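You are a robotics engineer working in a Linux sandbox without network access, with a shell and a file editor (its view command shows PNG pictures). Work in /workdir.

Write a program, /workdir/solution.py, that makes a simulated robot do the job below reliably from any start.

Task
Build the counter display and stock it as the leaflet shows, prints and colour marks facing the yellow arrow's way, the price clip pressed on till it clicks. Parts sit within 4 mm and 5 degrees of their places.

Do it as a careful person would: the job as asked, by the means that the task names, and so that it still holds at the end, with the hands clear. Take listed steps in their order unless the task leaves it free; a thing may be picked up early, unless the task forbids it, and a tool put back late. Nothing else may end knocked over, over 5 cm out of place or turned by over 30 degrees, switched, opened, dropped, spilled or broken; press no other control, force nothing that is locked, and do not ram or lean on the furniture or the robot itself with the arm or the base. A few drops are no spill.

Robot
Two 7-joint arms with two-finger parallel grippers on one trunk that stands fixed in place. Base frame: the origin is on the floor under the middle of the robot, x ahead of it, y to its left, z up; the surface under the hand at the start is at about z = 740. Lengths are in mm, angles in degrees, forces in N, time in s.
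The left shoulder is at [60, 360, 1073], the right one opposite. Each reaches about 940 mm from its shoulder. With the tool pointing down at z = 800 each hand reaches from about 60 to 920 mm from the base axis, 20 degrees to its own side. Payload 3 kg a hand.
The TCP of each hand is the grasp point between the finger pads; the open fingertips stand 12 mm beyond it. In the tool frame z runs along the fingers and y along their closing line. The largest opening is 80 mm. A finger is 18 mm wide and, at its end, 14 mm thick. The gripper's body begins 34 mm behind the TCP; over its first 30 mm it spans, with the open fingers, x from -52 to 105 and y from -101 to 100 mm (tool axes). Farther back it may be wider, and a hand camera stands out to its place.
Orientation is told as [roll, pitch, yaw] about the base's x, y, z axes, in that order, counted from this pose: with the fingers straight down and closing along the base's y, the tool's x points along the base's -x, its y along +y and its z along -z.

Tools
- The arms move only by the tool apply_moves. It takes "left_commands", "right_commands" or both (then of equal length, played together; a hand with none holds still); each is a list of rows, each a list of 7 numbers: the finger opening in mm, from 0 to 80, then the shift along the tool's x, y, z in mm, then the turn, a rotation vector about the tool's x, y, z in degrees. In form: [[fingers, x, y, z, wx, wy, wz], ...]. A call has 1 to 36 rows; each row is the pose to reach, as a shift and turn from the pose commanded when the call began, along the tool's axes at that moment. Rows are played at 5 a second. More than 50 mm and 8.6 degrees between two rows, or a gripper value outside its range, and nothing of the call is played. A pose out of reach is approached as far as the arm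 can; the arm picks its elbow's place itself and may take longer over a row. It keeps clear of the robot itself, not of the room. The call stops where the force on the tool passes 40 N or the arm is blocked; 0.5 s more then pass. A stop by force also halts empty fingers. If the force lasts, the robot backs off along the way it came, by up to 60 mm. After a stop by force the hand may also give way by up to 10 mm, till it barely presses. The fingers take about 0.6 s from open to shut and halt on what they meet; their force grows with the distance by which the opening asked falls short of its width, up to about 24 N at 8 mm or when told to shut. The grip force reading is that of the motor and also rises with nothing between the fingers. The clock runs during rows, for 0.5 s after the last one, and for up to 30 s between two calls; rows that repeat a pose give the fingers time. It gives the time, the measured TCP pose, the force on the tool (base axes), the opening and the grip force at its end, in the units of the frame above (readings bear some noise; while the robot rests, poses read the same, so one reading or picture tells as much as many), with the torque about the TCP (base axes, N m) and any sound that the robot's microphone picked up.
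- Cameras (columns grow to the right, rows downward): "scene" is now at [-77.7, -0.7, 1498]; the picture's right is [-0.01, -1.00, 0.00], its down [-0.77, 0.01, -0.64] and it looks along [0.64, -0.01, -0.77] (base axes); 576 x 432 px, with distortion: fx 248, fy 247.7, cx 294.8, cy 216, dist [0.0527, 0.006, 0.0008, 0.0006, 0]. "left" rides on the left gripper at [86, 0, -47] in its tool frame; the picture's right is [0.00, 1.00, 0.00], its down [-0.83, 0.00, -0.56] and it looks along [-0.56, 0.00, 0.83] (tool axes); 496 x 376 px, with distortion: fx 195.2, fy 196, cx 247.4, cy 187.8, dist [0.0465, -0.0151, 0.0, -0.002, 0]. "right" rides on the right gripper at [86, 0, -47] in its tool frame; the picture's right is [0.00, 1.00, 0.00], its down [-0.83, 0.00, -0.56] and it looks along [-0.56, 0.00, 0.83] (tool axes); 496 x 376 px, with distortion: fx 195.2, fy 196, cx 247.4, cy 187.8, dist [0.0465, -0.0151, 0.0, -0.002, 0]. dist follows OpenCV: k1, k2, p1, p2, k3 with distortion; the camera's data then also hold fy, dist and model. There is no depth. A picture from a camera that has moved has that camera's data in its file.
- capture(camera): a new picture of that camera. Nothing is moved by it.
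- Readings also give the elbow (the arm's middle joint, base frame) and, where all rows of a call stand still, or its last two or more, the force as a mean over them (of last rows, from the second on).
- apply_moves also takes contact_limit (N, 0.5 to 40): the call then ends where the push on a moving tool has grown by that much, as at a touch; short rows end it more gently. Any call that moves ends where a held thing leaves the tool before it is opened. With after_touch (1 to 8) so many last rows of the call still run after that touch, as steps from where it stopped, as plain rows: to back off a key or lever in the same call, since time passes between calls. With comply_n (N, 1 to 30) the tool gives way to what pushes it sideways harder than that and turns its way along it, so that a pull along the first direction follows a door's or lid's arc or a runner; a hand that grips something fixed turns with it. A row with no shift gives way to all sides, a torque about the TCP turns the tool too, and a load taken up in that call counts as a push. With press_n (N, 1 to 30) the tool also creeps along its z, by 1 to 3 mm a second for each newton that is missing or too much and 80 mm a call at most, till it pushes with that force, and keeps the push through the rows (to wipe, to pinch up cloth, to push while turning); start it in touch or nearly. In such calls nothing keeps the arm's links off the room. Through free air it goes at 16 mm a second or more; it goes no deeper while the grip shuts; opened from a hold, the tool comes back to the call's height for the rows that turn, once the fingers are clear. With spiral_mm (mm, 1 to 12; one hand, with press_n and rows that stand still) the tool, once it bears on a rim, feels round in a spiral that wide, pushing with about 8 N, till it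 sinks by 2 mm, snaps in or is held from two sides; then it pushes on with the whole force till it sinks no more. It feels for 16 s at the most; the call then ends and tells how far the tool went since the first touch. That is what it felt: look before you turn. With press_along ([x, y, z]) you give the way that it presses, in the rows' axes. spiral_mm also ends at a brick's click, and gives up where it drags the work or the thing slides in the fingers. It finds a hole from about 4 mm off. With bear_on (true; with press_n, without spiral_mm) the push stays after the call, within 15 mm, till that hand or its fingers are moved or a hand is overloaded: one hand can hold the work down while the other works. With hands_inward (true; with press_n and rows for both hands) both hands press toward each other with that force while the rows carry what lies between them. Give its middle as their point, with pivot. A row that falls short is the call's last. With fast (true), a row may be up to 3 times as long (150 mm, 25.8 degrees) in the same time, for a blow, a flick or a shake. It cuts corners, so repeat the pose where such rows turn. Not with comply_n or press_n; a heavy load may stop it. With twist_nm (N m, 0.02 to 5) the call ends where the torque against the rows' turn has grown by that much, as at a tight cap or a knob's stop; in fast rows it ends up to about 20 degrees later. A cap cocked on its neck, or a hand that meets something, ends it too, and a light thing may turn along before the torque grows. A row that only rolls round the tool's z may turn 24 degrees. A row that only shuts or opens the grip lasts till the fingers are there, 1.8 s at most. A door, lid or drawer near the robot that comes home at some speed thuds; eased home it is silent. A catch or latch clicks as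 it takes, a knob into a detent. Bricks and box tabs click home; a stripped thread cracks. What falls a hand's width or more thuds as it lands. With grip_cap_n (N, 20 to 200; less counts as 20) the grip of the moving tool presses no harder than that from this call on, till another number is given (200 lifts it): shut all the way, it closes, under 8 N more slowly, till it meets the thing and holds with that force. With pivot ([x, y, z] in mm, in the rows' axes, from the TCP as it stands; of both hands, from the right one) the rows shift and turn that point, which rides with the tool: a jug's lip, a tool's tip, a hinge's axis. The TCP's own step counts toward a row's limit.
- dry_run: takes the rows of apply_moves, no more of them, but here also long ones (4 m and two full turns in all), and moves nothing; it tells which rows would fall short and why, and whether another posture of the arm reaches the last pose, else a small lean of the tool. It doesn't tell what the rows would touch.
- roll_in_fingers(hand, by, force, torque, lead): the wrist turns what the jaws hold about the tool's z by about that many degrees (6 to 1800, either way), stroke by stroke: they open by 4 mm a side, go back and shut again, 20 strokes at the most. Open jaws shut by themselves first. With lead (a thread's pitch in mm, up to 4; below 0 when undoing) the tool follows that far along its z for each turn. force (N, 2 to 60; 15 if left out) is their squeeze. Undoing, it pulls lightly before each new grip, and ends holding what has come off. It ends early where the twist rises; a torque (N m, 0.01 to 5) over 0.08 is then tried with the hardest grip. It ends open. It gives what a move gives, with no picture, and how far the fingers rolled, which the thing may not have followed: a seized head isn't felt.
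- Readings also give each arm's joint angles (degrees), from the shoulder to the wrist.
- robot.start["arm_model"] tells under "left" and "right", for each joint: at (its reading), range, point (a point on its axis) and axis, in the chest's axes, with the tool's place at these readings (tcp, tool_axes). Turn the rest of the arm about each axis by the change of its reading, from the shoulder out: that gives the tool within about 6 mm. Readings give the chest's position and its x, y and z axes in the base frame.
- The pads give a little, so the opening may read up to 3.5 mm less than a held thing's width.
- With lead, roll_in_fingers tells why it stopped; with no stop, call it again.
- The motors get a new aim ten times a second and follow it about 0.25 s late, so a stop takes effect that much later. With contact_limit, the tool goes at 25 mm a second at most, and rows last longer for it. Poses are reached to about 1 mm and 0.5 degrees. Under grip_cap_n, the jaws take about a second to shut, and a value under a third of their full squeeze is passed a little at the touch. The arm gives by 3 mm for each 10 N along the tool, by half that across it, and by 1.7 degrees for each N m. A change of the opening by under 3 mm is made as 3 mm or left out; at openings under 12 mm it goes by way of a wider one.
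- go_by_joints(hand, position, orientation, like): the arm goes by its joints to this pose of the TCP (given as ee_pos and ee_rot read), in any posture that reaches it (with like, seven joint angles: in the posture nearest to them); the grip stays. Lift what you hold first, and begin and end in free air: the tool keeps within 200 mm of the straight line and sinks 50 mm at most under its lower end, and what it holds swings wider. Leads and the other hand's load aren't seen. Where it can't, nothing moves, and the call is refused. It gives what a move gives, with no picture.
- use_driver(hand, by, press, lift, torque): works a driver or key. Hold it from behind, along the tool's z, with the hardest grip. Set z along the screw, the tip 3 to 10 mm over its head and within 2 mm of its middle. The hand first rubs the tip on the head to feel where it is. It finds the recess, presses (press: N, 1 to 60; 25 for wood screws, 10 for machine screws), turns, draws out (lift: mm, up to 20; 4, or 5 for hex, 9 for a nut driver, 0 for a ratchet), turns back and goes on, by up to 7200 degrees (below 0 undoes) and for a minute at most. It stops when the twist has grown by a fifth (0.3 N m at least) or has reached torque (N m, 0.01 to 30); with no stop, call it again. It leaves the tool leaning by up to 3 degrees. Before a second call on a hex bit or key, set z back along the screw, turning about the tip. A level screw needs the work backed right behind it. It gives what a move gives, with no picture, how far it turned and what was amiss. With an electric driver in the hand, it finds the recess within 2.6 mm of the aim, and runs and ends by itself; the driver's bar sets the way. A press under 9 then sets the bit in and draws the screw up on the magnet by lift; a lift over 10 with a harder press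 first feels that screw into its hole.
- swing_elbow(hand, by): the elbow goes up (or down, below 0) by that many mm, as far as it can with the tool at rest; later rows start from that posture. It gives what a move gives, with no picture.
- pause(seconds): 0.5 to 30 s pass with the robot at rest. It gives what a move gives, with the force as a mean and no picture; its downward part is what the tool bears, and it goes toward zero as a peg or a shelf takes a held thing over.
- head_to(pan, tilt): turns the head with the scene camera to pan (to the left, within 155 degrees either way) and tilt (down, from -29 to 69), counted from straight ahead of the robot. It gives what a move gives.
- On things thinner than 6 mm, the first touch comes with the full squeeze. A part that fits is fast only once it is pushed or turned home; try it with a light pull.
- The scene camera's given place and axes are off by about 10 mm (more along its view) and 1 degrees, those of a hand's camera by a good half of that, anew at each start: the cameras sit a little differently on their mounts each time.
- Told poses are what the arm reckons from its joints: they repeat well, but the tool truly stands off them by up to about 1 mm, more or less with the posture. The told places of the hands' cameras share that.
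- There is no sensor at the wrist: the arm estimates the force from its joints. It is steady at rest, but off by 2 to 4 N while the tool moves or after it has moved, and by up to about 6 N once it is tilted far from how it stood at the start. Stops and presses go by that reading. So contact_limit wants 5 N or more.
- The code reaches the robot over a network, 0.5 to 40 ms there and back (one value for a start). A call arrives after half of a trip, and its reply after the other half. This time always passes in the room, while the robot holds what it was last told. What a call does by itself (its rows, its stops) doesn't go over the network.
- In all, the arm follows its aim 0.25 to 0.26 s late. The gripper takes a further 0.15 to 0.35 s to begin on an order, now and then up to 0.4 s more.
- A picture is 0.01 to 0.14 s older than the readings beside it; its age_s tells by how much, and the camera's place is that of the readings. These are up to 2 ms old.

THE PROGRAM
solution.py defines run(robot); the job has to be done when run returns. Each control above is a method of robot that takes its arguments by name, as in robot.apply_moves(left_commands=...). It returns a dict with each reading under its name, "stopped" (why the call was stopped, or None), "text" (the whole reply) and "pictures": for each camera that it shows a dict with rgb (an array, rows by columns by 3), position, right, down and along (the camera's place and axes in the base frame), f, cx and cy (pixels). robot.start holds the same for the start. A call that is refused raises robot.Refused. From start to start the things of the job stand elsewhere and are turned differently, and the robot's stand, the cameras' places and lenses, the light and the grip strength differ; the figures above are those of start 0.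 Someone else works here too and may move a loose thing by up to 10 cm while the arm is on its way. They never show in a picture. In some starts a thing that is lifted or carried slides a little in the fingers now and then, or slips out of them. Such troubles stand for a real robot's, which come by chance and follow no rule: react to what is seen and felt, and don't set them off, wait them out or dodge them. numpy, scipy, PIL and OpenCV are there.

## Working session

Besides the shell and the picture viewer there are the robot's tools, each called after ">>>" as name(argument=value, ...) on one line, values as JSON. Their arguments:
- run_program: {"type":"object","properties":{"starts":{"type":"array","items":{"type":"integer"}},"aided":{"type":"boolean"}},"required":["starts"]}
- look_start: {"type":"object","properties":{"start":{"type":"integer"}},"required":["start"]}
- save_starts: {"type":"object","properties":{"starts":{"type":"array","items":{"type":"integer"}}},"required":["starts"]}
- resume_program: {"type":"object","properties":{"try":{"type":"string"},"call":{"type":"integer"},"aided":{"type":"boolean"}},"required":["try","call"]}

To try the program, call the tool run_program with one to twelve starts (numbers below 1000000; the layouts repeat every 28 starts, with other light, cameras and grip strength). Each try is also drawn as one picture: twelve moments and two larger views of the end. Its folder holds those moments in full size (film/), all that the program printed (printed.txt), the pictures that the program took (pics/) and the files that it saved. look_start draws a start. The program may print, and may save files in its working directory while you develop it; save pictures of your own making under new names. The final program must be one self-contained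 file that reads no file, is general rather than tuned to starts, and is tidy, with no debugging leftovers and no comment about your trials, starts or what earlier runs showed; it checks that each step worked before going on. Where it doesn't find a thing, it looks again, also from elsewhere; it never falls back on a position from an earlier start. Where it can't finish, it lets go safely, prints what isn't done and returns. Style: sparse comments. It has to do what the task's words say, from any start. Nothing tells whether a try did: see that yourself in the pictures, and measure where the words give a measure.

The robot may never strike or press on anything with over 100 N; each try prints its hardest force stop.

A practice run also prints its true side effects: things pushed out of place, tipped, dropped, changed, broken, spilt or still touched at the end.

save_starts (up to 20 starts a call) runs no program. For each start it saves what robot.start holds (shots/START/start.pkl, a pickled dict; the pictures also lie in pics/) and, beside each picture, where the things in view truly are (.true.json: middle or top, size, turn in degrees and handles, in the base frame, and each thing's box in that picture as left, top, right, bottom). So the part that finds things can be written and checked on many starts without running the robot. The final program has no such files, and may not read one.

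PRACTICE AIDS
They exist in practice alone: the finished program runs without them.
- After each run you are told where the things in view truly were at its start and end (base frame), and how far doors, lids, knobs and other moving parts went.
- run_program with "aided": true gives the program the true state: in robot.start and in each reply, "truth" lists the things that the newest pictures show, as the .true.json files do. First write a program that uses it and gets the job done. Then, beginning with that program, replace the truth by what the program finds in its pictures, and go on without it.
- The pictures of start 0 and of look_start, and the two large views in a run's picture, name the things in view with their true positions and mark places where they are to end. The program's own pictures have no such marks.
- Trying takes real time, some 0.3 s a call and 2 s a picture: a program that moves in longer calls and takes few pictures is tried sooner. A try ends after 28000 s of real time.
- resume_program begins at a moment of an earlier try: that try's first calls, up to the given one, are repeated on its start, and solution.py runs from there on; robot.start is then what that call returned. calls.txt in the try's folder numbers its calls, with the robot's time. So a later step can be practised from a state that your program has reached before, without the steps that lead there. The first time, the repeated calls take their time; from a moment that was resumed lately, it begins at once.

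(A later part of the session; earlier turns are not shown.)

```bash
cd /workdir; cat src/g_survey.py
```

```text
# ---------------------------------------------------------------- knowing where things are

RACKED = {'brace': frame(0, -35), 'header': frame(), 'near wing': frame(0, 35, 0, -90), 'far wing': frame(0, 70, 0, -90),
          'topper': frame(-80, -90, 36)}
IN_RACK = {'brace': (2, 0.5, 0, 1, 0, 0.3), 'header': (2, 0.5, 0, 1, 0, 0.3), 'near wing': (0.5, 2, 0, 0, 1, 0.3),
           'far wing': (0.5, 2, 0, 0, 1, 0.3), 'topper': (2, 0.7, 0.4, 1.5, 1.5, 1), 'clip': (3, 0.5, 0.4, 1.5, 0, 0.4)}
ON_FIN = frame(55, -90, 29.5)
HOLES = [(x, -70) for x in (-99, -33, 33, 99)] + [(x, -128) for x in (-112, -56, 0, 56, 112)]
ANYWHERE = (np.array([520.0, 0.0]), 800.0)
ON_SIDES = [(0, 90), (0, -90), (90, 0), (-90, 0)]
OVERVIEWS = [[(455, 230, 0, 14), (455, -230, 0, 14), (480, 90, 70, -4)],
             [(480, -90, -70, -4), (600, 330, 0, 14), (600, -330, 0, 14)],
             [(380, 120, 30, -4), (380, -120, -30, -4), (650, 150, 100, 0)]]
Find = collections.namedtuple('Find', 'merit share support pose')


class Part(Thing):
    """A thing with its telling materials, the ways it can lie and the turns that leave its outline alike."""

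    def __init__(self, name, shape, keys=(), rests=((0, 0),), twins=()):
        super().__init__(name, shape, None)
        self.keys, self.rests = keys, lying(shape, *rests)
        self.host = self.play = None
        self.sure = True
        self.usual, self.round = shape, name.endswith('serum')
        self.hollow = name.endswith(('tier', 'cream', 'lip balm'))
        middle = frame(*shape.middle)
        self.twins = [frame()] + [middle @ turn @ inv(middle) for turn in twins]

    def alike(self, pose):
        """The poses with the same outline as this one in which it can rest."""
        poses = [pose @ twin for twin in self.twins]
        return [p for p in poses if any(abs(p[2, :3] - rest[2, :3]).max() < 0.1 for rest in self.rests)] or [pose]

    def freedom(self, scale=1.0):
        """How it may have moved: within its play where something holds it, else along the top it stands on."""
        return Free([self], np.multiply(self.play, scale)) if self.host else on_table([self], 2 * scale, 1.5 * scale)


def all_parts():
    half, flip = frame(yaw=180), frame(pitch=180)
    quarters = [frame(yaw=yaw) for yaw in (90, 180, 270)]
    flat = ON_SIDES[:2]
    parts = [Part('base', base_shape(), ['yellow'], twins=quarters), Part('rack', rack_shape()), Part('tray', tray_shape()),
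             Part('leaflet', leaflet_shape()), Part('brace', brace_shape(), ['wood'], flat, [flip]),
             Part('header', header_shape(), ['card'], flat, [half, flip, half @ flip]),
             Part('near wing', wing_shape(), ['teal'], ON_SIDES[2:]), Part('far wing', wing_shape(), ['teal'], ON_SIDES[2:]),
             Part('topper', topper_shape(), ['red'], flat, [frame(pitch=pitch) for pitch in (90, 180, 270)]),
             Part('clip', clip_shape(), ['clip', 'price'], flat, [flip])]
    for kind in STEPS:
        parts.append(Part(f'{kind} tier', tier_shape(kind), ['white'], twins=[half]))
        turns = {'cream': [half], 'serum': [], 'lip balm': quarters}[kind]
        twins = turns + [flip] + [flip @ turn for turn in turns]
        rests = [(0, 0)] + ON_SIDES[:1 if kind == 'serum' else 4]
        parts += [Part(f'{colour} {kind}', goods_shape(kind, colour), [colour], rests, twins) for colour in POCKETS]
    return {part.name: part for part in parts}


def grid_of(pose, xs, ys, zs):
    return apply(pose, list(itertools.product(xs, ys, zs)))


class Survey(Cell):
    """Finds the things and keeps track of them."""

    def __init__(self, robot):
        super().__init__(robot)
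        self.part = all_parts()
        self.base, self.rack, self.tray, self.clip = (self.part[name] for name in ('base', 'rack', 'tray', 'clip'))
        self.header, self.brace = self.part['header'], self.part['brace']
        self.wings = [self.part['near wing'], self.part['far wing']]
        self.tiers = [self.part[f'{kind} tier'] for kind in ('cream', 'lip balm', 'serum')]

    def put(self, thing, pose, host=None, play=None):
        thing.pose, thing.host, thing.play = pose, host, play
        if thing not in self.things:
            self.things.append(thing)

    def forget(self, *things):
        self.things = [t for t in self.things if t not in things]

    def with_contents(self, thing):
        return [thing] + [t for t in self.things if t.host is thing]

    def freedoms(self, things, scale=1.0):
        """Each thing may move in its own way, and with what holds it."""
        hosts = {t.host or t for t in things}
        return ([on_table(self.with_contents(host), 2 * scale, scale) for host in self.things if host in hosts]
                + [thing.freedom(scale) for thing in things if thing.host])

    def floor(self, places):
        """The height of the table, or of a plate on it, at some places."""
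        heights = np.full(len(places), TABLE)
        for thing in (self.rack, self.tray, self.base):
            if thing in self.things:
                local = apply(inv(thing.pose), np.c_[places, heights])[:, :2]
                over = (abs(local - thing.shape.centres[0, :2]) < thing.shape.halves[0, :2] + 7).all(1)
                heights[over] = TABLE + 2 * thing.shape.halves[0, 2]
        return heights

    def rate(self, thing, pose, evidence, rough=True):
        """Fits a thing from a guess, and tells how well the pictures bear it out."""
        trial = thing.at(pose)
        views = [e.view for e in evidence if e.view.inside(e.view.project(trial.middle), -40)] or [evidence[0].view]
        near = [t for t in self.things if t is not thing
                and np.linalg.norm(t.middle - trial.middle) < t.shape.radius + thing.shape.radius + 120]
        if rough:
            fit(views, [trial], [on_table([trial], 6, 7)], near, (8, 3), 200)
        support, count = fit(views, [trial], [on_table([trial], 1, 1)], near, (2.5,), 0)[trial]
        gained, area = sum(e.gain(trial) for e in evidence)
        return Find(max(gained + 14 * (support - 0.2) * count, 0) * support, gained / (area + 20), support, trial.pose)

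    def turnings(self, thing, pose, evidence):
        """How well each way round fits a thing in this place, the best first."""
        return sorted((self.rate(thing, p, evidence, False) for p in thing.alike(pose)), key=lambda find: -find.merit)

    def search(self, thing, evidence, where=ANYWHERE, guesses=(), floor=None):
        """The likeliest pose of a thing."""
        floor = floor or self.floor
        poses = [*guesses, *candidates(evidence, thing.shape, thing.keys, thing.rests, floor, *where, 5)]
        finds = [self.rate(thing, pose, evidence) for pose in poses]
        for number, find in enumerate(finds[len(guesses):], len(guesses)):
            trial = thing.at(find.pose)
            sunk = floor(trial.middle[None, :2])[0] - trial.corners[:, 2].min()
            if abs(sunk) > 2:
                ray = trial.middle - evidence[0].eye
                finds[number] = max(find._replace(merit=0.8 * find.merit), self.rate(
                    thing, shifted(find.pose, ray * sunk / min(ray[2], -30)), evidence), key=lambda find: find.merit)
        finds.sort(key=lambda find: -find.merit)
        finds = [turned for find in finds[:2] for turned in self.turnings(thing, find.pose, evidence)]
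        log('  search',thing.name,sorted([(int(f.merit),round(float(f.support),2)) for f in finds])[::-1][:4])
        return max(finds, key=lambda find: find.merit, default=Find(0, 0, 0, None))

    def find(self, thing, evidence, where=ANYWHERE, guesses=()):
        found = self.search(thing, evidence, where, guesses)
        if found.support < 0.3 or found.support + found.share < 0.55:
            return False
        log('  found',thing.name,'%.0f %.2f %.2f'%found[:3],pstr(found.pose))
        self.put(thing, found.pose)
        self.turn_right(thing, evidence)
        for e in evidence:
            e.gain(thing, keep=True)
        return True

    def tell_apart(self, tiers, views):
        """Tiers differ only by their pockets: gives each of their places to the kind that fits it best."""
        places = [tier.pose for tier in tiers]
        self.forget(*tiers)
        best = {}
        for i, place in enumerate(places):
            evidence = self.evidence(views, place[:3, 3], 2)
            best.update({(tier, i): self.turnings(tier, place, evidence)[0] for tier in tiers})
            log('  kinds',[int(best[t,i].merit) for t in tiers])
        order = max(itertools.permutations(range(len(tiers))),
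                    key=lambda order: sum(best[pair].merit for pair in zip(tiers, order)))
        for pair in zip(tiers, order):
            self.put(pair[0], best[pair].pose)
            pair[0].sure = True

    def find_furniture(self, views):
        """The table, the base, the racks and the leaflet, roughly."""
        self.things, self.table = [], table_outline(views)
        for view in views:
            view.table = self.table
        stocked = joined((self.rack.shape, frame()), *((self.part[name].shape, pose) for name, pose in RACKED.items()))
        filled = joined((self.tray.shape, frame()), *((tier.shape, frame(0, 66 * i)) for i, tier in enumerate(self.tiers)))
        for thing, whole, contents in (
                (self.tray, Part('', filled, ['wood']), {tier: frame(0, 66 * i) for i, tier in enumerate(self.tiers)}),
                (self.base, self.base, {}),
                (self.rack, Part('', stocked, ['red', 'plate', 'teal', 'wood']), {self.part[name]: pose for name, pose in RACKED.items()})):
            best = max((self.search(whole, [Evidence(view, self.things)], floor=lambda xy: np.full(len(xy), TABLE))
                        for view in views), key=lambda find: find.merit)
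            if best.support < 0.28 or best.merit < 900:
                return False
            self.put(thing, best.pose)
            for part, pose in contents.items():
                self.put(part, thing.pose @ pose, *((thing, IN_RACK[part.name]) if thing is self.rack else ()))
        self.find_leaflet(views)
        return True

    def find_leaflet(self, views):
        """Its foot is a long line that faces the robot, with paper behind it and none before it or past its ends."""
        leaflet = self.part['leaflet']
        along = np.linspace(-200, 200, 13)
        paper = [(x, y, 5 + 1.684 * y) for x in along for y in (5, 40)]
        bare = [(x, -12, 0) for x in along] + [(x, y, 5 + 1.684 * y) for x in (-228, 228) for y in (5, 20, 40)]
        weights = np.r_[np.full(len(paper), 1 / len(paper)), np.full(len(bare), -1 / len(bare))]
        places = np.mgrid[500:1100:8, -700:700:16, TABLE:TABLE + 1].reshape(3, -1).T
        found = []
        for view in views:
            evidence = Evidence(view, self.things)
            pale = agreement(evidence.seen, logarithm(0.8 * PALETTE[MATERIAL['paper']])) * (evidence.known < 0.4)
            pale = np.where(evidence.depth > 0, pale, 0.3)
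            for yaw in range(-129, -50, 3):
                pixels = view.project(places[:, None] + apply(frame(yaw=yaw), paper + bare))
                scores = np.where(view.inside(pixels), pale[evidence.cells(pixels)], 0.3) @ weights
                found.append((scores.max(), view, frame(*places[scores.argmax()], yaw)))
        _, view, pose = max(found, key=lambda f: f[0])
        self.put(leaflet, pose)
        r=fit([view], [leaflet], [on_table([leaflet], 8, 2, pose[:3, 3])], self.things)
        log('leaflet %.2f %.2f'%(_,r[leaflet][0]),pstr(leaflet.pose))

    def mount_roughly(self, arm, views):
        """Finds how a hand's camera sits on its mount, from views of the base at different turns of the wrist."""
        base, start = self.base, self.base.pose
        for view in views:
            fit([view], [base], [Free([view], [7, 7, 9, 0.7, 0.7, 0.7])], self.things, (18, 7, 3), 1500)

        def misses(values):
            about = start @ frame(values[6], values[7], 0, values[8]) @ inv(start)
            errors = [untwist(inv(view.told @ twist(values[:6])) @ about @ view.pose) for view in views]
            return np.r_[(np.array(errors) * [1, 1, 1, 4, 4, 4]).ravel(), values * [0.1, 0.1, 0.1, 1.5, 1.5, 1.5, 0.1, 0.1, 0.2]]

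        values = least_squares(misses, np.zeros(9), loss='soft_l1').x
        log('mount',arm.name,values,abs(misses(values)).max().round(1))
        base.pose = start @ frame(values[6], values[7], 0, values[8])
        arm.mount = twist(values[:6])
        for view in views:
            view.pose = view.told @ arm.mount

    def mount_finely(self, views):
        """Fits both cameras' mounts and the larger things together."""
        things = [t for t in self.things if t.name != 'leaflet']
        for thing in (self.rack, self.tray):
            group = self.with_contents(thing)
            fit(views, group, [on_table(group, 7, 1.5)], self.things, (12, 4))
        mounts = [Free([v for v in views if v.camera == arm.name], [2, 2, 2, 0.5, 0.5, 0.5]) for arm in self.arms]
        wobbles = [Free([view], [0.25, 0.25, 0.25, 0.04, 0.04, 0.04]) for view in views]
        r=fit(views, things, mounts + wobbles + self.freedoms(things), self.things, (4, 3, 2.5), 0)
        for arm, free in zip(self.arms, mounts):
            arm.mount = arm.mount @ twist(free.value)
            log('mount',arm.name,untwist(arm.mount),free.value)
        log(' '.join('%s %.2f'%(t.name,r[t][0]) for t in things),pstr(self.base.pose))

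    def find_parts(self, views):
        """The tiers, the clip and the goods."""
        guesses = [tier.pose for tier in self.tiers]
        self.forget(*self.tiers)
        evidence = self.evidence(views, self.tray.middle)
        found = [tier for tier in self.tiers if self.find(tier, evidence, guesses=guesses)]
        self.mount_finely(views)
        self.tell_apart(found, views)
        on_fin = self.rack.pose @ ON_FIN
        self.find(self.clip, self.evidence(views, on_fin[:3, 3]), (self.rack.middle, 350), [on_fin])
        if self.clip in self.things and self.clip.pose[2, 2] > 0.9:
            self.put(self.clip, self.clip.pose, self.rack, IN_RACK['clip'])
        evidence = self.evidence(views, apply(self.tray.pose, [70, -100, 40]))
        goods = [self.part[f'{colour} {kind}'] for kind in ('cream', 'serum', 'lip balm') for colour in POCKETS]
        for thing in goods * 2:
            if thing not in self.things:
                holes = [thing.at(self.tray.pose @ frame(x, y)) for x, y in HOLES]
                hole = max(holes, key=lambda trial: sum(e.gain(trial)[0] for e in evidence))
                self.find(thing, evidence, guesses=[hole.pose])

    def evidence(self, views, place, count=3):
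        """What the views that best show a place have to tell."""
        def remoteness(view):
            pixel = view.project(place)
            return np.linalg.norm(view.pose[:3, 3] - place) + np.linalg.norm(pixel - view.centre)

        return [Evidence(view, self.things) for view in sorted(views, key=remoteness)[:count]]

    def turn_right(self, thing, evidence):
        """Turns a thing the way round that fits best, and notes whether that is beyond doubt."""
        gains = sorted(((sum(e.gain(thing.at(pose))[0] for e in evidence), pose) for pose in thing.alike(thing.pose)),
                       key=lambda option: -option[0])
        log('  turns',thing.name,[int(g[0]) for g in gains[:4]])
        thing.pose = gains[0][1]
        thing.sure = len(gains) < 2 or gains[0][0] - gains[1][0] > 30 + 0.01 * gains[0][0]

    def examine(self, thing):
        """Looks closely at a loose thing, from more sides till it is plain which way round it lies."""
        arm = self.free_arm(thing.middle)
        ahead = heading(thing.middle - arm.shoulder)
        along = heading(thing.pose[:, np.argmax((thing.shape.high - thing.shape.low) * (abs(thing.pose[2, :3]) < 0.7))])
        along += 180 * (abs(wrap(along - ahead)) > 90)
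        views = []
        for turn in (0, 180, 90, -90):
            views.append(self.look(arm, thing.corners, 110 + thing.shape.radius, azimuth=along + turn, dip=45))
            self.forget(thing)
            evidence = [Evidence(view, self.things) for view in views]
            if not self.find(thing, evidence, (thing.middle, 130), [thing.pose]):
                raise Moved(thing, 'is not where it was')
            if thing.sure:
                break
        thing.sure = True

    def free_arm(self, place):
        arm = self.left if place[1] > 0 else self.right
        return self.other(arm) if arm.held else arm

    def look_for(self, thing):
        """Searches around where a thing was last seen, then all over the table."""
        places = [] if thing.pose is None else [thing.middle[:2]]
        rest = [np.array(place, float) for place in itertools.product((400, 660), (0, -250, 250, -500, 500))]
        places += sorted(rest, key=lambda place: np.linalg.norm(place - (places or rest)[0]))
        contents = {t: inv(thing.pose) @ t.pose for t in self.things if t.host is thing}
        whole = thing
        if contents:
            whole = Part(thing.name, joined((thing.shape, frame()), *((t.shape, pose) for t, pose in contents.items())),
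                         ['yellow', 'teal'])
        self.forget(thing, *contents)
        for place in places:
            arm, views = self.free_arm(place), []
            area = frame(*place, TABLE)
            unknown = Thing('unknown', Shape([box(-150, 150, -150, 150, 0, 205 if contents else 95, 'white')]), area)
            for turn in (-45, 45):
                try:
                    views.append(self.look(arm, grid_of(area, (-120, 0, 120), (-120, 0, 120), [20]), 260, dip=68,
                                           azimuth=heading(place - arm.shoulder[:2]) + turn, keep_off=[unknown]))
                except Trouble:
                    continue
            if views and self.find(whole, [Evidence(view, self.things) for view in views], (place, 230)):
                self.forget(whole)
                self.put(thing, whole.pose)
                for t, pose in contents.items():
                    self.put(t, thing.pose @ pose, thing, t.play)
                try:
                    return None if contents else self.examine(thing)
                except Moved:
                    continue
        raise Trouble(f'the {thing.name} is not to be seen')

    def survey(self):
        for arm in self.arms:
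            self.move(arm, at_height(arm.aim, max(arm.aim[2, 3], 1125)))
        views = []
        for places in OVERVIEWS:
            for x, y, yaw, pitch in places:
                arm = self.left if y > 0 else self.right
                self.travel(arm, tool(x, y, 1120, yaw, pitch))
                views.append(self.picture(arm))
            if self.find_furniture(views):
                break
        else:
            raise Trouble('the base, the rack or the tray is not to be seen')
        self.overviews = views[:]
        self.put(Part('goods', Shape([box(-150, 330, -260, 170, 0, 95, 'white')])), self.tray.pose)
        unknown = self.things[-1]
        for arm in self.arms:
            ahead = heading(self.base.middle - arm.shoulder)
            near = [self.look(arm, grid_of(self.base.pose, (-110, 0, 110), (-100, 0, 100), [38]), 230,
                              azimuth=ahead + turn * arm.side, dip=dip) for turn, dip in ((60, 62), (-30, 75), (-120, 62))]
            views += near
            if arm is self.left:
                cards = np.vstack([grid_of(self.rack.pose, (-120, 0, 120), [y], [z])
                                   for y, z in ((-170, 0), (-125, 1), (-60, 1), (-35, 56), (0, 100))])
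                views += [self.look(arm, cards, 230, azimuth=heading(self.rack.pose[:, 0]) + turn, dip=dip)
                          for turn, dip in ((60, 55), (0, 75))]
            else:
                for xs, ys, azimuth, dip in (((-120, 120), (0, 132), 0, 75), ((-120, 250), (-200, 0), 0, 70),
                                             ((0, 250), (-200, 100), 80, 60)):
                    views.append(self.look(arm, grid_of(self.tray.pose, xs, ys, [100]), 220, azimuth=azimuth, dip=dip))
            self.forget(unknown)
            self.mount_roughly(arm, near)
            self.put(unknown, unknown.pose)
        self.forget(unknown)
        for view in views:
            view.pose = view.told @ (self.left if view.camera == 'left' else self.right).mount
        self.find_parts(views)
```

```bash
cd /workdir; cat src/h_plan.py
```

```text
# ---------------------------------------------------------------- choosing how to hold things

Grasp = collections.namedtuple('Grasp', 'pose width opening cost touch', defaults=(False,))
Plan = collections.namedtuple('Plan', 'cost arm grasp pick place')
LEANS = (0, 15, -15, 30, -30, 45, -45)


def from_above(places, yaws, width, opening, leans=LEANS, cost=0.0):
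    return [Grasp(tool(x, y, z, yaw, lean), width, opening, cost + extra + (lean / 32) ** 2)
            for x, y, z, extra in places for yaw in yaws for lean in leans]


@functools.cache
def grasps_of(name):
    """Ways to hold a part, in its own frame."""
    if name.endswith('wing'):
        return from_above([(0, 63.5, 187, 0), (0, 63.5, 195, 1)], (90, -90), 4, 15)
    if name in ('header', 'brace'):
        top = 100 if name == 'header' else 56
        return from_above([(x, 0, top - z, (x / 50) ** 2 + 2 / z) for x in (0, -20, 20, -40, 40, -60, 55) for z in (8, 2)],
                          (0, 180), 4, 22)
    if name == 'topper':
        return from_above([(0, -3.9, 19, 0)], (0, 180), 3, 22)
    if name == 'clip':
        return from_above([(x, 0, -2, abs(x) / 6) for x in (0, -12, 12, -24, 24)], (0, 180), 10.6, 26)
    if name.endswith('tier'):
        across = from_above([(x, 0, 23.5, (x / 35) ** 2) for x in (0, -20, 20, -40, 40)], (0, 180), 46, 52, LEANS[:5])
        web = from_above([(x, 0, 24, 0) for x in (-33, 33)], (90, -90), 28, 38, (0, 8, -8), 20)
        return across + (web if name.startswith('cream') else [])
    width, depth, height = SIZES[name.split(' ', 1)[1]]
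    sides = [(90, width), (-90, width), (0, depth), (180, depth)] if 'serum' not in name else [(0, 17.8)]
    most = 7.5 if 'serum' in name else 11
    ways = [(lean, deep, 0) for lean in (0, 9, -9, 18, -18, 30, -30) for deep in (most, 4.5)]
    ways += [(lean, most, back) for lean in (40, -40, 50, -50) for back in (0, 5, 9)]
    return [Grasp(tool(0, 0, height - deep, yaw, lean) @ frame(0, 0, -back), size, size + 14,
                  (lean / 32) ** 2 + back / 6 + (most - deep) / 4) for yaw, size in sides for lean, deep, back in ways]


def lying_grasps(face_up):
    """Ways to hold the price clip by its width: by its whole face, or by the lip on its back."""
    side, width = (frame(0, 2.3, -11.5, roll=90), 23) if face_up else (frame(0, -1.2, -7.25, roll=-90), 14.5)
    return [Grasp(side @ tool(x, 0, tip_depth(lean), yaw, lean), width, width + 8, (lean / 25) ** 2 + (46 - abs(x)) / 15,
                  not face_up) for x in (-46, 46, -36, 36) for yaw in (0, 180) for lean in LEANS[:5]]


def pressing_grasps(face_up):
    """Ways to set both fingertips on the lying price clip."""
    top = frame(0, -5.3, -7.25, roll=90) if face_up else frame(0, 5.3, -7.25, roll=-90)
    return [Grasp(top @ tool(x, 0, 0, yaw + turn, lean) @ frame(9 * np.sign(lean), 0, -12), 24, 24,
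                  (lean / 25) ** 2 + abs(x) / 30 + abs(turn) / 20)
            for x, yaw, turn, lean in itertools.product((0, -15, 15, -30, 30), (90, -90), (0, 3, -3, 6, -6, 10, -10),
                                                        (0, 5, -5, 12, -12, 22, -22))]


def tip_depth(lean):
    return 12 * np.cos(np.radians(lean)) + 9 * abs(np.sin(np.radians(lean)))


def spins_of(thing):
    return [frame(yaw=yaw) for yaw in range(0, 360, 30)] if thing.round else [frame()]


class Planner(Survey):
    """Chooses hands and grasps that are free and in reach at both ends of a move."""

    def access(self, arm, pose, opening, obstacles, level=True):
        """The cost of coming straight down to a hand pose; infinite if that can't be done."""
        if pose[2, 2] > -0.55 or (level and abs(pose[2, 1]) > 0.2):
            return np.inf
        gap = self.clearance(arm, [pose], obstacles, opening)
        if gap < 1.2:
            return np.inf
        strain = max(arm.posture(pose)[1], arm.posture(raised(pose, 55))[1])
        if strain > 4 or self.clearance(arm, [pose, raised(pose, 55)], obstacles, opening, enough=1.2) < 1.2:
            return np.inf
        return strain + 3 / gap + max(0, -pose[1, 3] * arm.side - 50) / 150

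    def options(self, thing, pose, pairs, without=()):
        """For each (arm, grasp) that can hold the thing in this pose: the cost, and the pose with its best spin."""
        obstacles = self.obstacles(thing, *without)
        out = {}
        for number, (arm, grasp) in pairs.items():
            cost, best = min(((self.access(arm, pose @ spin @ grasp.pose, grasp.opening, obstacles), pose @ spin)
                              for spin in spins_of(thing)), key=lambda option: option[0])
            if cost < np.inf:
                out[number] = cost, best
        return out

    def pairs(self, thing, grasps=None):
        own = Thing('', thing.shape, frame())
        grasps = [g for g in grasps or grasps_of(thing.name)
                  if gap_between(blocks_of([Thing('', palm_shape(), g.pose)]), blocks_of([own])) > 2]
        return dict(enumerate(itertools.product(self.arms, grasps)))

    def plans(self, thing, goal, grasps=None, start=None):
        """Ways to take a thing straight to a goal, the best first."""
        pairs = self.pairs(thing, grasps)
        picks = self.options(thing, thing.pose if start is None else start, pairs)
        places = self.options(thing, goal, {n: pairs[n] for n in picks})
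        return sorted((Plan(picks[n][0] + places[n][0] + pairs[n][1].cost, *pairs[n], picks[n][1], places[n][1])
                       for n in places), key=lambda plan: plan.cost)

    def feasible(self, thing, plan, hover=30):
        """Whether there is a free way for the whole of a plan, and the arm can follow it from where it is."""
        arm, grasp = plan.arm, plan.grasp
        pick, place = plan.pick @ grasp.pose, plan.place @ grasp.pose
        there = next(self.routes(arm, arm.aim, raised(pick, 50), self.around(arm), grasp.opening), None)
        onward = self.routes(arm, raised(pick, 10), raised(place, hover), self.around(arm, thing), grasp.width,
                             (thing, inv(grasp.pose)))
        return there and any(self.in_reach(arm, [*there, pick, *way, place]) for way in itertools.islice(onward, 2))

    def choose(self, thing, plans, hover=30):
        """The first plan that works out; a twisted arm is straightened for it."""
        for plan in plans[:8]:
            self.park(self.other(plan.arm))
            if self.twisted(plan.arm):
                self.park(plan.arm)
            if self.feasible(thing, plan, hover):
                log('  plan',thing.name,plan.arm.name,'%.1f'%plan.cost,pstr(plan.grasp.pose@DOWN),'of',len(plans))
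                return plan
        return None

    def bare(self, place, radius=55):
        """Whether the first pictures showed nothing but table top around a place."""
        points = np.c_[np.vstack([circle(*place, radius, 12), circle(*place, radius / 2, 6)]), np.full(18, TABLE)]
        for view in self.overviews:
            pixels = view.project(points)
            fits = agreement(logarithm(view.sample(pixels[None])[0]), logarithm(PALETTE[MATERIAL['table']]))
            if view.inside(pixels).all() and np.percentile(fits, 15) > 0.45:
                return True
        return False

    def free_spots(self, thing):
        """Places on the table with room for a hand around them, the nearest first."""
        obstacles = blocks_of([t for t in self.things if t is not thing])
        room = Shape([box(-1, 1, -1, 1, 0, 130, 'hand')])
        places = [np.array(p, float) for p in itertools.product(range(330, 760, 40), range(-640, 640, 40))]
        places.sort(key=lambda p: np.linalg.norm(p - thing.middle[:2]) + 0.7 * np.linalg.norm(p - self.base.middle[:2]))
        need = max(thing.shape.radius + 25, 70)
        for place in places:
            if gap_between(blocks_of([Thing('', room, frame(*place, TABLE))]), obstacles, 200) > need and self.bare(place):
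                yield frame(*place, TABLE)

    def by_way_of(self, thing, goal, stops):
        """Plans that set a thing down upright at one of the stops, from where another grasp can take it to its goal."""
        pairs = self.pairs(thing)
        picks, places = self.options(thing, thing.pose, pairs), self.options(thing, goal, pairs)
        plans = []
        for count, stop in enumerate(stops):
            if not picks or (len(plans) > 6 and count > 16) or count > 120:
                break
            best = sorted(picks, key=lambda n: picks[n][0] + pairs[n][1].cost)[:10]
            firsts = self.options(thing, stop, {n: pairs[n] for n in best})
            best = sorted(places, key=lambda n: places[n][0] + pairs[n][1].cost)[:14]
            seconds = self.options(thing, stop, {n: pairs[n] for n in best}) if firsts else {}
            onward = min((seconds[n][0] + places[n][0] + pairs[n][1].cost for n in seconds), default=None)
            if seconds:
                plans += [Plan(picks[n][0] + firsts[n][0] + pairs[n][1].cost + onward, *pairs[n], picks[n][1], firsts[n][1])
                          for n in firsts]
        return sorted(plans, key=lambda plan: plan.cost)

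    def meeting(self, giver, first, taker, second):
        """The best pose in the air, with its cost, for two hands to hold a thing at once by these grasps."""
        way = [second.pose @ frame(0, 0, -back) for back in (0, 20, 40)]
        givers = blocks_of([giver.hand(first.pose, first.opening), giver.hand(first.pose @ frame(0, 0, -25), first.opening)])
        gap = gap_between(givers, blocks_of([taker.hand(pose, second.opening) for pose in way]))
        if gap < 5:
            return np.inf, None
        down, across = first.pose[:3, 2] + second.pose[:3, 2], (second.pose[:3, 2] - first.pose[:3, 2]) * giver.side
        level = np.eye(4)
        level[:3, :3] = Rotation.align_vectors([-UP, [0, 1, 0]], [down, across])[0].as_matrix()
        options = [(np.inf, None)]
        for x, yaw, pitch in itertools.product((480, 580), (0, 20, -20), (0, -20)):
            pose = frame(x, 0, 1010, yaw, pitch) @ level
            strain = giver.posture(pose @ first.pose)[1] + taker.posture(pose @ second.pose)[1]
            options.append((strain + 15 / gap + abs(yaw) / 100, pose))
        return min(options, key=lambda option: option[0])

    def relays(self, thing, goal, start=None):
        """Pairs of plans that take a lying thing up with one hand and to its goal with the other."""
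        start = thing.pose if start is None else start
        firsts, seconds = self.pairs(thing, lying_grasps(start[2, 1] < 0)), self.pairs(thing)
        picks = self.options(thing, start, firsts)
        places = self.options(thing, goal, seconds) if picks else {}
        pairs = sorted((picks[m][0] + firsts[m][1].cost + places[n][0] + seconds[n][1].cost, m, n)
                       for m in picks for n in places if firsts[m][0] is not seconds[n][0])
        found = []
        for cost, m, n in pairs:
            if len(found) > 7 and cost + 2 > found[4][0].cost:
                break
            extra, pose = self.meeting(*firsts[m], *seconds[n])
            if extra < 6:
                found.append((Plan(cost + extra, *firsts[m], start, pose), Plan(cost + extra, *seconds[n], pose, goal)))
                found.sort(key=lambda relay: relay[0].cost)
        return found

    def drags(self, thing, goal):
        """Plans that draw the lying clip over the top it lies on, to where it can be taken up."""
        face_up, obstacles = thing.pose[2, 1] < 0, self.obstacles(thing)
        pairs, takes = self.pairs(thing, pressing_grasps(face_up)), self.pairs(thing, lying_grasps(face_up))
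        starts = self.options(thing, thing.pose, pairs)
        starts = {n: starts[n][0] + pairs[n][1].cost for n in starts}
        pairs = {n: pairs[n] for n in sorted(starts, key=starts.get)[:16]}

        def gap(shift):
            return gap_between(blocks_of([thing.at(shifted(thing.pose, shift + 4 * UP))]), obstacles)

        plans = []
        for far, side, turn in itertools.product(range(30, 200, 10), (0, 180), (0, 6, -6, 14, -14, 30, -30, 60, -60, 90)):
            way = frame(yaw=heading(thing.pose[:, 0]) + side + turn)
            end = shifted(thing.pose, far * way[:3, 0])
            under = thing.middle + apply(way, [(0, 0, 0), (far + 20, 0, 0), (far, 15, 0), (far, -15, 0)])
            if (len(plans) > 20 or np.ptp(self.floor(under[:, :2]))
                    or min(gap(d * way[:3, 0]) for d in range(far, 0, -8)) < min(2, gap(0) - 0.5)):
                continue
            picks = self.options(thing, shifted(thing.pose, (0.9 * far - 5) * way[:3, 0]), takes)
            if not picks:
                continue
            cost = min(picks[n][0] + takes[n][1].cost for n in picks) + far / 100 + abs(turn) / 60
            found = [Plan(starts[n] + last + 2 * cost, *pairs[n], thing.pose, end)
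                     for n, (last, _) in self.options(thing, end, pairs).items() if self.clearance(
                         pairs[n][0], [pose @ pairs[n][1].pose for pose in (thing.pose, end)], obstacles, 24) > 2]
            if found and self.relays(thing, goal, end):
                plans += sorted(found, key=lambda plan: plan.cost)[:3]
        return sorted(plans, key=lambda plan: plan.cost)
```

```bash
cd /workdir; cat src/i_hands.py src/j_job.py src/z_run.py
```

```text
# ---------------------------------------------------------------- picking up and putting in

Seat = collections.namedtuple('Seat', 'goal depth hosts play hook', defaults=(0,))
HOVER = 20.0
RETRIES = ((0, 0), (0, 0), (0, -1.1), (0, 1.1), (1.1, 0), (-1.1, 0), (0, 0), (1.3, -1.3), (-1.3, 1.3))


class Handler(Planner):
    """Picks things up and sets them down, looking before and after."""

    home = None

    def nearby(self, thing, views):
        """What shares a holder with a thing and stands close to it, as far as these views show it."""
        return [t for t in self.things if t is not thing and thing.host and thing.host in (t, t.host)
                and np.linalg.norm(t.middle - thing.middle) < t.shape.radius + thing.shape.radius + 30
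                and any(view.inside(view.project(t.corners)).mean() > 0.3 for view in views)]

    def recheck(self, thing, views):
        """Brings a thing's pose up to date; it has to be about where it was."""
        before = thing.pose
        evidence = [Evidence(view, [t for t in self.things if t is not thing]) for view in views]
        things = [thing, *self.nearby(thing, views)]
        support, _ = fit(views, things, self.freedoms(things), self.things, (6, 3))[thing]
        log('  recheck',thing.name,'%.2f'%support,untwist(inv(before)@thing.pose))
        if not thing.host:
            stay, found = self.rate(thing, thing.pose, evidence, False), self.search(thing, evidence, (thing.middle, 130))
            if found.merit > 1.3 * stay.merit + 50 and np.linalg.norm(thing.at(found.pose).middle - thing.middle) > 4:
                thing.pose, support = found.pose, 0
        if support < 0.25 or apart(before, thing.pose)[0] > 9:
            raise Moved(thing, 'is not where it was')

    def lower(self, arm, pose, slow, limit):
        """Goes down to a pose, gently within some spans of height above it. Gives the height left."""
        heights, height = [], arm.aim[2, 3] - pose[2, 3]
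        while height > 0:
            gentle = any(low < height < high + 3 for low, high in slow)
            height = max(0, height - (1.2 if gentle else 4.5))
            heights.append(height)
        self.move(arm, *(raised(pose, h) for h in heights), rest=0, bearing=True, contact_limit=limit)
        return arm.pose[2, 3] - pose[2, 3]

    def approach(self, thing, arm, grasp, pick):
        """Brings the open fingers just over a thing, by a last look at it. Gives the pose of the grasp."""
        spin = inv(thing.pose) @ pick
        self.make_room(arm, [pick @ grasp.pose, raised(pick @ grasp.pose, 50)])
        self.fingers(arm, grasp.opening)
        self.travel(arm, raised(pick @ grasp.pose, 50), rest=2)
        self.recheck(thing, [self.picture(arm)])
        thing.pose = thing.pose @ spin
        pose = thing.pose @ grasp.pose
        self.move(arm, raised(pose, 27), rest=0)
        return pose

    def grip(self, thing, arm, grasp, pick):
        pose = self.approach(thing, arm, grasp, pick)
        if grasp.touch:
            left = self.lower(arm, raised(pose, -3.5), [(0, 14)], 5) - 3.5
            self.move(arm, at_height(pose, max(arm.pose[2, 3] + 1, pose[2, 3] - 1)), bearing=True)
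        else:
            left = self.lower(arm, pose, [(10, 24)], 8)
        if left > 2.5:
            self.move(arm, raised(pose, 50))
            raise Moved(thing, 'could not be reached by the fingers')
        if not self.close_on(thing, arm, grasp):
            self.move(arm, raised(arm.aim, 50))
            raise Moved(thing, 'was not between the fingers')
        self.home = thing.pose

    def close_on(self, thing, arm, grasp):
        """Shuts the fingers, and opens them again if they don't meet the width expected."""
        self.fingers(arm, 0)
        if abs(arm.opening - grasp.width + 0.5) > min(4.5, 1 + grasp.width / 4):
            self.fingers(arm, grasp.opening)
            return False
        # The jaws centre and square what they hold, and squash what is hollow.
        slip = untwist(inv(arm.pose) @ thing.pose @ grasp.pose) * [1, 0, 1, 0, 1, 0]
        arm.held, arm.grip, arm.width = thing, twist(slip) @ inv(grasp.pose), arm.opening
        if thing.hollow and abs(grasp.pose[:3, 1] @ (thing.shape.high - thing.shape.low)) < grasp.width + 1:
            squash = np.clip(1 - (arm.opening + 0.6) / grasp.width, 0, 0.05)
            thing.shape = joined((thing.usual, np.diag([*(1 - squash * abs(grasp.pose[:3, 1])), 1])))
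        thing.host = None
        arm.settle(arm.pose)
        return True

    def lift(self, arm):
        self.move(arm, raised(arm.aim, 14), step=4, rest=0, contact_limit=20)

    def let_go(self, arm, opening):
        arm.release()
        self.fingers(arm, opening)
        self.move(arm, raised(arm.aim, 22), step=12, rest=0, contact_limit=12)
        self.move(arm, raised(arm.aim, 28), rest=2)

    def watch(self, arm, final):
        """Brings the other hand's camera to where it sees the foot of the held thing from the side, if it can."""
        thing = arm.held
        low, high = thing.shape.low, thing.shape.high
        points = grid_of(thing.pose, *np.c_[low, (low + high) / 2, high][:2], [low[2] - 10, low[2] + 15])
        keep_off = [arm.hand(final, 80), arm.hand(raised(final, 70), 80), thing.at(final @ arm.grip)]
        try:
            self.aim_at(self.other(arm), points, 180 + 0.25 * thing.shape.radius, azimuth=heading(arm.pose[:, 1]),
                        dip=36, either=True, extra=self.body(arm), keep_off=keep_off)
            return [self.other(arm)]
        except Trouble:
            log('  no watcher')
            return []

    def fit_held(self, arm, views):
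        """Fits the held thing from several guesses of how it has slid."""
        thing = arm.held
        others = [t for t in self.things if t is not thing]
        near = [(0, 0, 0), (3, 0, 0), (-3, 0, 0), (0, 3, 0), (0, -3, 0), (0, 0, 4), (0, 0, -4)]
        finds = []
        for slides in (near, itertools.product((0, 6, -6), (0, 5, 10), (0, 8, -8, 18, -18))):
            for x, z, turn in slides:
                trial = thing.at(arm.pose @ twist([x, 0, z, 0, turn, 0]) @ arm.grip)
                free = Free([trial], [2, 0.4, 2, 0.6, 2.5, 0.6], arm.pose)
                support, count = fit(views, [trial], [free], others, (10, 4, 2.5), 100)[trial]
                finds.append((support, count, np.hypot(*apart(thing.pose, trial.pose)), trial.pose))
            usual = np.median([find[1] for find in finds]) + 1
            support, _, _, pose = max(finds, key=lambda f: f[0] * min(1, 0.5 + 0.5 * f[1] / usual) - 0.005 * f[2])
            if support > 0.45:
                break
        if support > 0.25:
            thing.pose = pose

    def sight(self, arm, hosts, views):
        """Finds how a thing lies in the fingers and how its hosts stand. Gives how far it has slid."""
        thing, before = arm.held, arm.held.pose
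        wobbles = [Free([view], [1, 1, 1, 0.15, 0.15, 0.15]) for view in views if view.camera != arm.name]
        if hosts:
            fit(views, hosts, [*self.freedoms(hosts), *wobbles], self.things, (9, 4))
        self.fit_held(arm, views)
        held = Free([thing], [1.5, 0.4, 1.5, 0.6, 1.5, 0.6], arm.pose)
        supports = fit(views, [thing, *hosts], [held, *self.freedoms(hosts), *wobbles], self.things, (3, 2.5), 0)
        arm.grip = inv(arm.pose) @ thing.pose
        log('  sight',thing.name,untwist(inv(arm.pose)@thing.pose@inv(before)@arm.pose),' '.join('%s %.2f/%d'%(t.name[:7],*r) for t,r in supports.items()))
        if hosts and max(supports[host][0] for host in hosts) < 0.2:
            raise Moved(self.base, 'is not where it was')
        return np.linalg.norm(thing.corners - thing.at(before).corners, axis=1).max()

    def press_home(self, arm):
        """Pushes harder and harder till there is a click."""
        for _ in range(9):
            if self.clicked() or arm.force[2] > 28:
                break
            self.move(arm, raised(arm.aim, -2), bearing=True)
        return self.clicked()

    def clicked(self):
        return any('snap' in sound or 'click' in sound for sound in self.sounds)

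    def descend(self, arm, seat, hand, x, y):
        """Lowers a held thing into its seat. One with a hook first lays its long leg against what it hangs on."""
        if seat.hook:
            self.move(arm, hand(seat.depth + 9, x, y - 2.5), rest=0)
            if self.lower(arm, hand(seat.hook, x, y - 2.5), [(0, 9)], 8) > 2.5:
                return False
            y += 0.5
            self.move(arm, hand(seat.hook, x, y), step=1, bearing=True)
        else:
            self.move(arm, hand(seat.depth + 9, x, y), rest=0)
        self.sounds.clear()
        left = self.lower(arm, hand(-2, x, y), [(seat.depth - 3, seat.depth + 3), (0, 3)], 8) - 2
        log('  lowered',arm.held.name,'left %.1f'%left)
        return left < 5 and (arm.held is not self.clip or self.press_home(arm))

    def sits(self, thing, seat, slack=1.0):
        """Whether a thing is in its seat, as far as it is known."""
        off = abs(untwist(inv(seat.goal()) @ thing.pose))
        if thing.round:
            off[3:] = np.degrees(np.arccos(min(1, thing.pose[2, 2]))), 0, 0
        log('  sits',thing.name,off)
        return np.linalg.norm(off[:3]) < 3.8 * slack and off[3:].max() < (7 if thing in self.wings else 4.5) * slack

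    def insert(self, arm, grasp, seat, spin):
        thing = arm.held
        hosts = [t for t in seat.hosts if t in self.things]

        def hand(lift, x=0, y=0):
            return raised(seat.goal() @ frame(x, y) @ spin, lift) @ inv(arm.grip)

        self.make_room(arm, [hand(0), hand(seat.depth + HOVER)])
        self.travel(arm, hand(seat.depth + HOVER), rest=2)
        watchers = self.watch(arm, hand(0)) + [arm]
        for x, y in RETRIES:
            for _ in range(3):
                if self.sight(arm, hosts, [self.picture(a) for a in watchers]) < 3:
                    break
                self.move(arm, hand(seat.depth + HOVER), step=20, rest=2)
            if self.descend(arm, seat, hand, x, y):
                self.move(arm, raised(arm.pose, 0.3), rest=1, bearing=True)
                if thing is not self.clip:
                    self.sight(arm, hosts, [self.picture(a) for a in watchers])
                if thing is self.clip or self.sits(thing, seat, 1.4):
                    self.put(thing, at_height(thing.pose, seat.goal()[2, 3]), self.base, seat.play)
                    self.let_go(arm, grasp.opening)
                    return
            self.move(arm, raised(arm.aim, 4), step=2, rest=0, bearing=True)
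            self.move(arm, at_height(arm.aim, hand(seat.depth + HOVER)[2, 3]), step=12, rest=2)
        raise Trouble(f'the {thing.name} does not go in')

    def set_down(self, arm, opening, place):
        thing = arm.held
        self.make_room(arm, [place @ inv(arm.grip)])
        self.travel(arm, raised(place, 25) @ inv(arm.grip), rest=2)
        self.sight(arm, [], [self.picture(arm)])
        self.move(arm, raised(place, 12) @ inv(arm.grip), rest=0)
        left = self.lower(arm, raised(place, -4) @ inv(arm.grip), [(0, 7)], 6) - 4
        log('  set down',thing.name,'left %.1f'%left)
        self.put(thing, place)
        self.let_go(arm, opening)

    def hand_over(self, giver, opening, taker, grasp, meeting):
        """One hand holds a thing in the air, and the other takes it by another grasp."""
        thing = giver.held
        self.travel(giver, meeting @ inv(giver.grip), rest=2)
        self.fingers(taker, grasp.opening)
        for _ in range(3):
            self.travel(taker, thing.pose @ grasp.pose @ frame(0, 0, -40), rest=2)
            view = self.picture(taker)
            self.sight(giver, [], [view, self.picture(giver)])
            view.pose, seen = view.told @ taker.mount, thing.at(thing.pose)
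            r=fit([view], [seen], [Free([seen], [1.2, 1.2, 1.2, 0.3, 0.3, 0.3])], radii=(5, 2.5))
            log('  taker sees',untwist(inv(thing.pose)@seen.pose),r[seen])
            pose = seen.pose @ grasp.pose
            self.move(taker, pose @ frame(0, 0, -25), rest=0)
            if not self.move(taker, pose, step=4, contact_limit=6):
                thing.pose = seen.pose
                if self.close_on(thing, taker, grasp):
                    giver.release()
                    self.fingers(giver, opening)
                    self.move(giver, giver.aim @ frame(0, 0, -50), step=12, rest=0)
                    return
            self.move(taker, pose @ frame(0, 0, -40), step=12)
        raise Trouble(f'the {thing.name} does not pass from hand to hand')


# ---------------------------------------------------------------- the job

MOST_GOES = 9


class Job(Handler):
    def spanning(self, y, entry, rest):
        """The pose of a part that joins the wings: it meets them at one height and comes to rest at another."""
        left, right = sorted((apply(wing.pose, [0, y, entry]) for wing in self.wings),
                             key=lambda point: point @ self.base.pose[:3, 0])
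        return frame(*(left + right)[:2] / 2, TABLE + FLOOR + rest, heading(right - left))

    def steps(self):
        """The parts in the leaflet's order, each with its seat."""
        base, wings, card = self.base, self.wings, (1, 0.7, 1, 1.5, 0.4, 0.3)
        yield self.clip, Seat(lambda: base.pose @ frame(0, -108.6, 39), 21, [base], (2, 0.4, 1, 1, 1, 0.3), 15.5)
        for wing, side in zip(wings, (-1, 1)):
            yield wing, Seat(lambda s=side: base.pose @ frame(s * SIDE, 11.9, FLOOR), 32, [base],
                             (0.6, 0.8, 0.7, 0.3, 1.5, 0.3))
        yield self.brace, Seat(lambda: self.spanning(82.5, 89, 40), 49, [base, *wings], card)
        for kind, (y, z) in STEPS.items():
            yield self.part[f'{kind} tier'], Seat(lambda y=y, z=z: self.spanning(y, z + 26, z), 26, [base, *wings],
                                                  (1.5, 1, 0.7, 0.7, 0.3, 0.4))
        for kind, (colour, x) in itertools.product(('cream', 'serum', 'lip balm'), POCKETS.items()):
            tier = self.part[f'{kind} tier']
            yield self.part[f'{colour} {kind}'], Seat(lambda t=tier, x=x: t.pose @ frame(x, 0, 6), 20, [base, *self.tiers],
                                                      (0.8, 0.8, 1.5, 2, 2, 2))
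        yield self.header, Seat(lambda: self.spanning(63.5, 200, 147), 53, [base, *wings], card)
        yield self.part['topper'], Seat(lambda: self.header.pose @ frame(75, 0, 99), 26, [base, self.header],
                                        (1.5, 0.7, 1.5, 2, 2, 1.5), 21.5)

    def ways(self, thing, goal):
        """Ways to take a thing to its goal, each with one plan for every hand that holds it."""
        if thing is self.clip and thing.pose[2, 2] < 0.7:
            return self.relays(thing, goal)
        return [(plan,) for plan in self.plans(thing, goal) if plan.cost < 15]

    def slide_header(self, thing, goal):
        """The header stands in the hand's way in the rack; it can slide along its slot."""
        header, start = self.header, self.header.pose
        if header not in self.things or header.host is not self.rack:
            return False
        home = self.rack.pose @ RACKED['header']
        options = []
        for x in (-100, 100, -80, 80):
            header.pose = home @ frame(x)
            after = self.ways(thing, goal)
            header.pose = start
            for plan in self.plans(header, home @ frame(x)) if after else []:
                way = [pose @ plan.grasp.pose for pose in (plan.pick, plan.place)]
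                if self.clearance(plan.arm, way, self.obstacles(header), plan.grasp.opening) > 2:
                    options.append(plan._replace(cost=plan.cost + after[0][0].cost))
        plan = self.choose(header, sorted(options, key=lambda plan: plan.cost), 10)
        if not plan:
            return False
        arm = plan.arm
        self.make_room(arm, [plan.place @ plan.grasp.pose])
        self.grip(header, arm, plan.grasp, plan.pick)
        far = apply(inv(self.rack.pose), plan.place[:3, 3])[0] - apply(inv(self.rack.pose), header.pose[:3, 3])[0]
        end = shifted(arm.aim, far * self.rack.pose[:3, 0])
        self.move(arm, raised(arm.aim, 2), raised(end, 2), end, step=12, rest=0, contact_limit=15)
        self.put(header, at_height(header.pose, TABLE + PLATE), self.rack, IN_RACK['header'])
        self.let_go(arm, plan.grasp.opening)
        return True

    def draw_out(self, thing, goal):
        """Draws the lying clip with the fingertips to where there is room to grip it."""
        plan = thing is self.clip and thing.pose[2, 2] < 0.7 and self.choose(thing, self.drags(thing, goal))
        if not plan:
            return False
        arm = plan.arm
        self.make_room(arm, [plan.place @ plan.grasp.pose])
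        pose = self.approach(thing, arm, plan.grasp, plan.pick)
        if abs(self.lower(arm, raised(pose, -7), [(0, 12)], 5) - 7) < 3:
            pressed = raised(arm.pose, -1.3)
            self.move(arm, pressed, bearing=True)
            self.move(arm, shifted(pressed, (plan.place - plan.pick)[:3, 3]), step=4, bearing=True, contact_limit=25)
            thing.pose = shifted(thing.pose, (arm.pose - pressed)[:3, 3] * [1, 1, 0])
        self.move(arm, raised(arm.aim, 50), step=12)
        thing.sure = False
        return True

    def move_aside(self, thing, goal):
        """Sets a thing down where it can be gripped as its goal needs."""
        if thing in self.tiers:
            stops = [self.tray.pose @ frame(0, y, 0, yaw) for y in (66, 90, 120) for yaw in (0, 180)]
        elif thing.name.endswith(tuple(SIZES)):
            stops = (spot @ frame(yaw=yaw) for spot in self.free_spots(thing) for yaw in range(0, 360, 45))
        else:
            return False
        plan = self.choose(thing, self.by_way_of(thing, goal, stops))
        if not plan:
            return False
        self.grip(thing, plan.arm, plan.grasp, plan.pick)
        self.lift(plan.arm)
        self.set_down(plan.arm, plan.grasp.opening, plan.place)
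        return True

    def fetch(self, thing, seat):
        """Gets a thing into the hand that can put it in. Gives that hand's grasp and the thing's spin, or None."""
        if thing not in self.things:
            self.look_for(thing)
        elif not thing.host and not thing.sure:
            self.examine(thing)
        goal = seat.goal()
        ways = self.ways(thing, goal)
        first = self.choose(thing, [way[0] for way in ways], seat.depth + HOVER)
        if not first:
            if not any(remedy(thing, goal) for remedy in (self.move_aside, self.draw_out, self.slide_header)):
                raise Trouble(f'there is no way to take the {thing.name}')
            return None
        last = next(way[-1] for way in ways if way[0] is first)
        self.grip(thing, first.arm, first.grasp, first.pick)
        self.lift(first.arm)
        if last is not first:
            self.hand_over(first.arm, first.grasp.opening, last.arm, last.grasp, first.place)
        return last.arm, last.grasp, inv(goal) @ last.place

    def in_place(self, thing, seat, views):
        """Whether these views show a thing in its seat."""
        things = [thing, *(host for host in seat.hosts if host in self.things)]
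        support, count = fit(views, things, self.freedoms(things), self.things, (6, 3))[thing]
        log('  placed',thing.name,'%.2f/%d'%(support,count))
        return (support > 0.2 or count < 15) and self.sits(thing, seat, 1.2)

    def install(self, thing, seat):
        hold = None
        for _ in range(MOST_GOES):
            try:
                hold = hold or self.fetch(thing, seat)
                if hold:
                    arm, grasp, spin = hold
                    self.insert(arm, grasp, seat, spin)
                    hold = None
                    if self.in_place(thing, seat, [self.picture(arm)]) or thing is self.clip:
                        return
            except Moved as moved:
                log('  MOVED',moved)
                print(f'{moved}; looking for it again')
                hold = hold if hold and hold[0].held else None
                self.look_for(moved.thing)
        raise Trouble(f'the {thing.name} does not get to its place')

    def inspect(self):
        """Looks at the display from the front. Gives the parts that are not in their places."""
        points = grid_of(self.base.pose, (-120, 0, 120), (-110, 70), (40, 250))
        views = []
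        for arm in self.arms:
            self.park(self.other(arm))
            views.append(self.look(arm, points, 290, azimuth=heading(self.base.pose[:, 1]) - 35 * arm.side, dip=42))
        parts = self.with_contents(self.base)
        supports = fit(views, parts, self.freedoms(parts), self.things, (5, 3))
        log('  inspect',' '.join('%s %.2f/%d'%(t.name[:8],*r) for t,r in supports.items()))
        return [thing for thing, seat in self.steps()
                if (supports[thing][0] < 0.15 and supports[thing][1] > 30) or not self.sits(thing, seat, 1.2)]

    def stand_down(self):
        """Puts down whatever is held and takes both hands away."""
        for arm in self.arms:
            if arm.held:
                try:
                    self.set_down(arm, min(80, arm.width + 14), self.home)
                except (Trouble, Moved) as trouble:
                    print(trouble)
            if arm.held:
                self.lower(arm, at_height(arm.aim, TABLE + 10), [], 6)
                self.let_go(arm, min(80, arm.width + 14))
        for arm in self.arms:
            self.park(arm)


def run(robot):
    job = Job(robot)
    left = [thing for thing, _ in job.steps()]
    try:
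        job.survey()
        for thing, seat in job.steps():
            job.install(thing, seat)
            left.remove(thing)
        left = job.inspect()
    except (Trouble, Moved, robot.Refused) as trouble:
        print(f'Stopped: {trouble}.')
    job.stand_down()
    print(f'Not in place: {", ".join(thing.name for thing in left)}.' if left else 'The display is built and stocked.')
```

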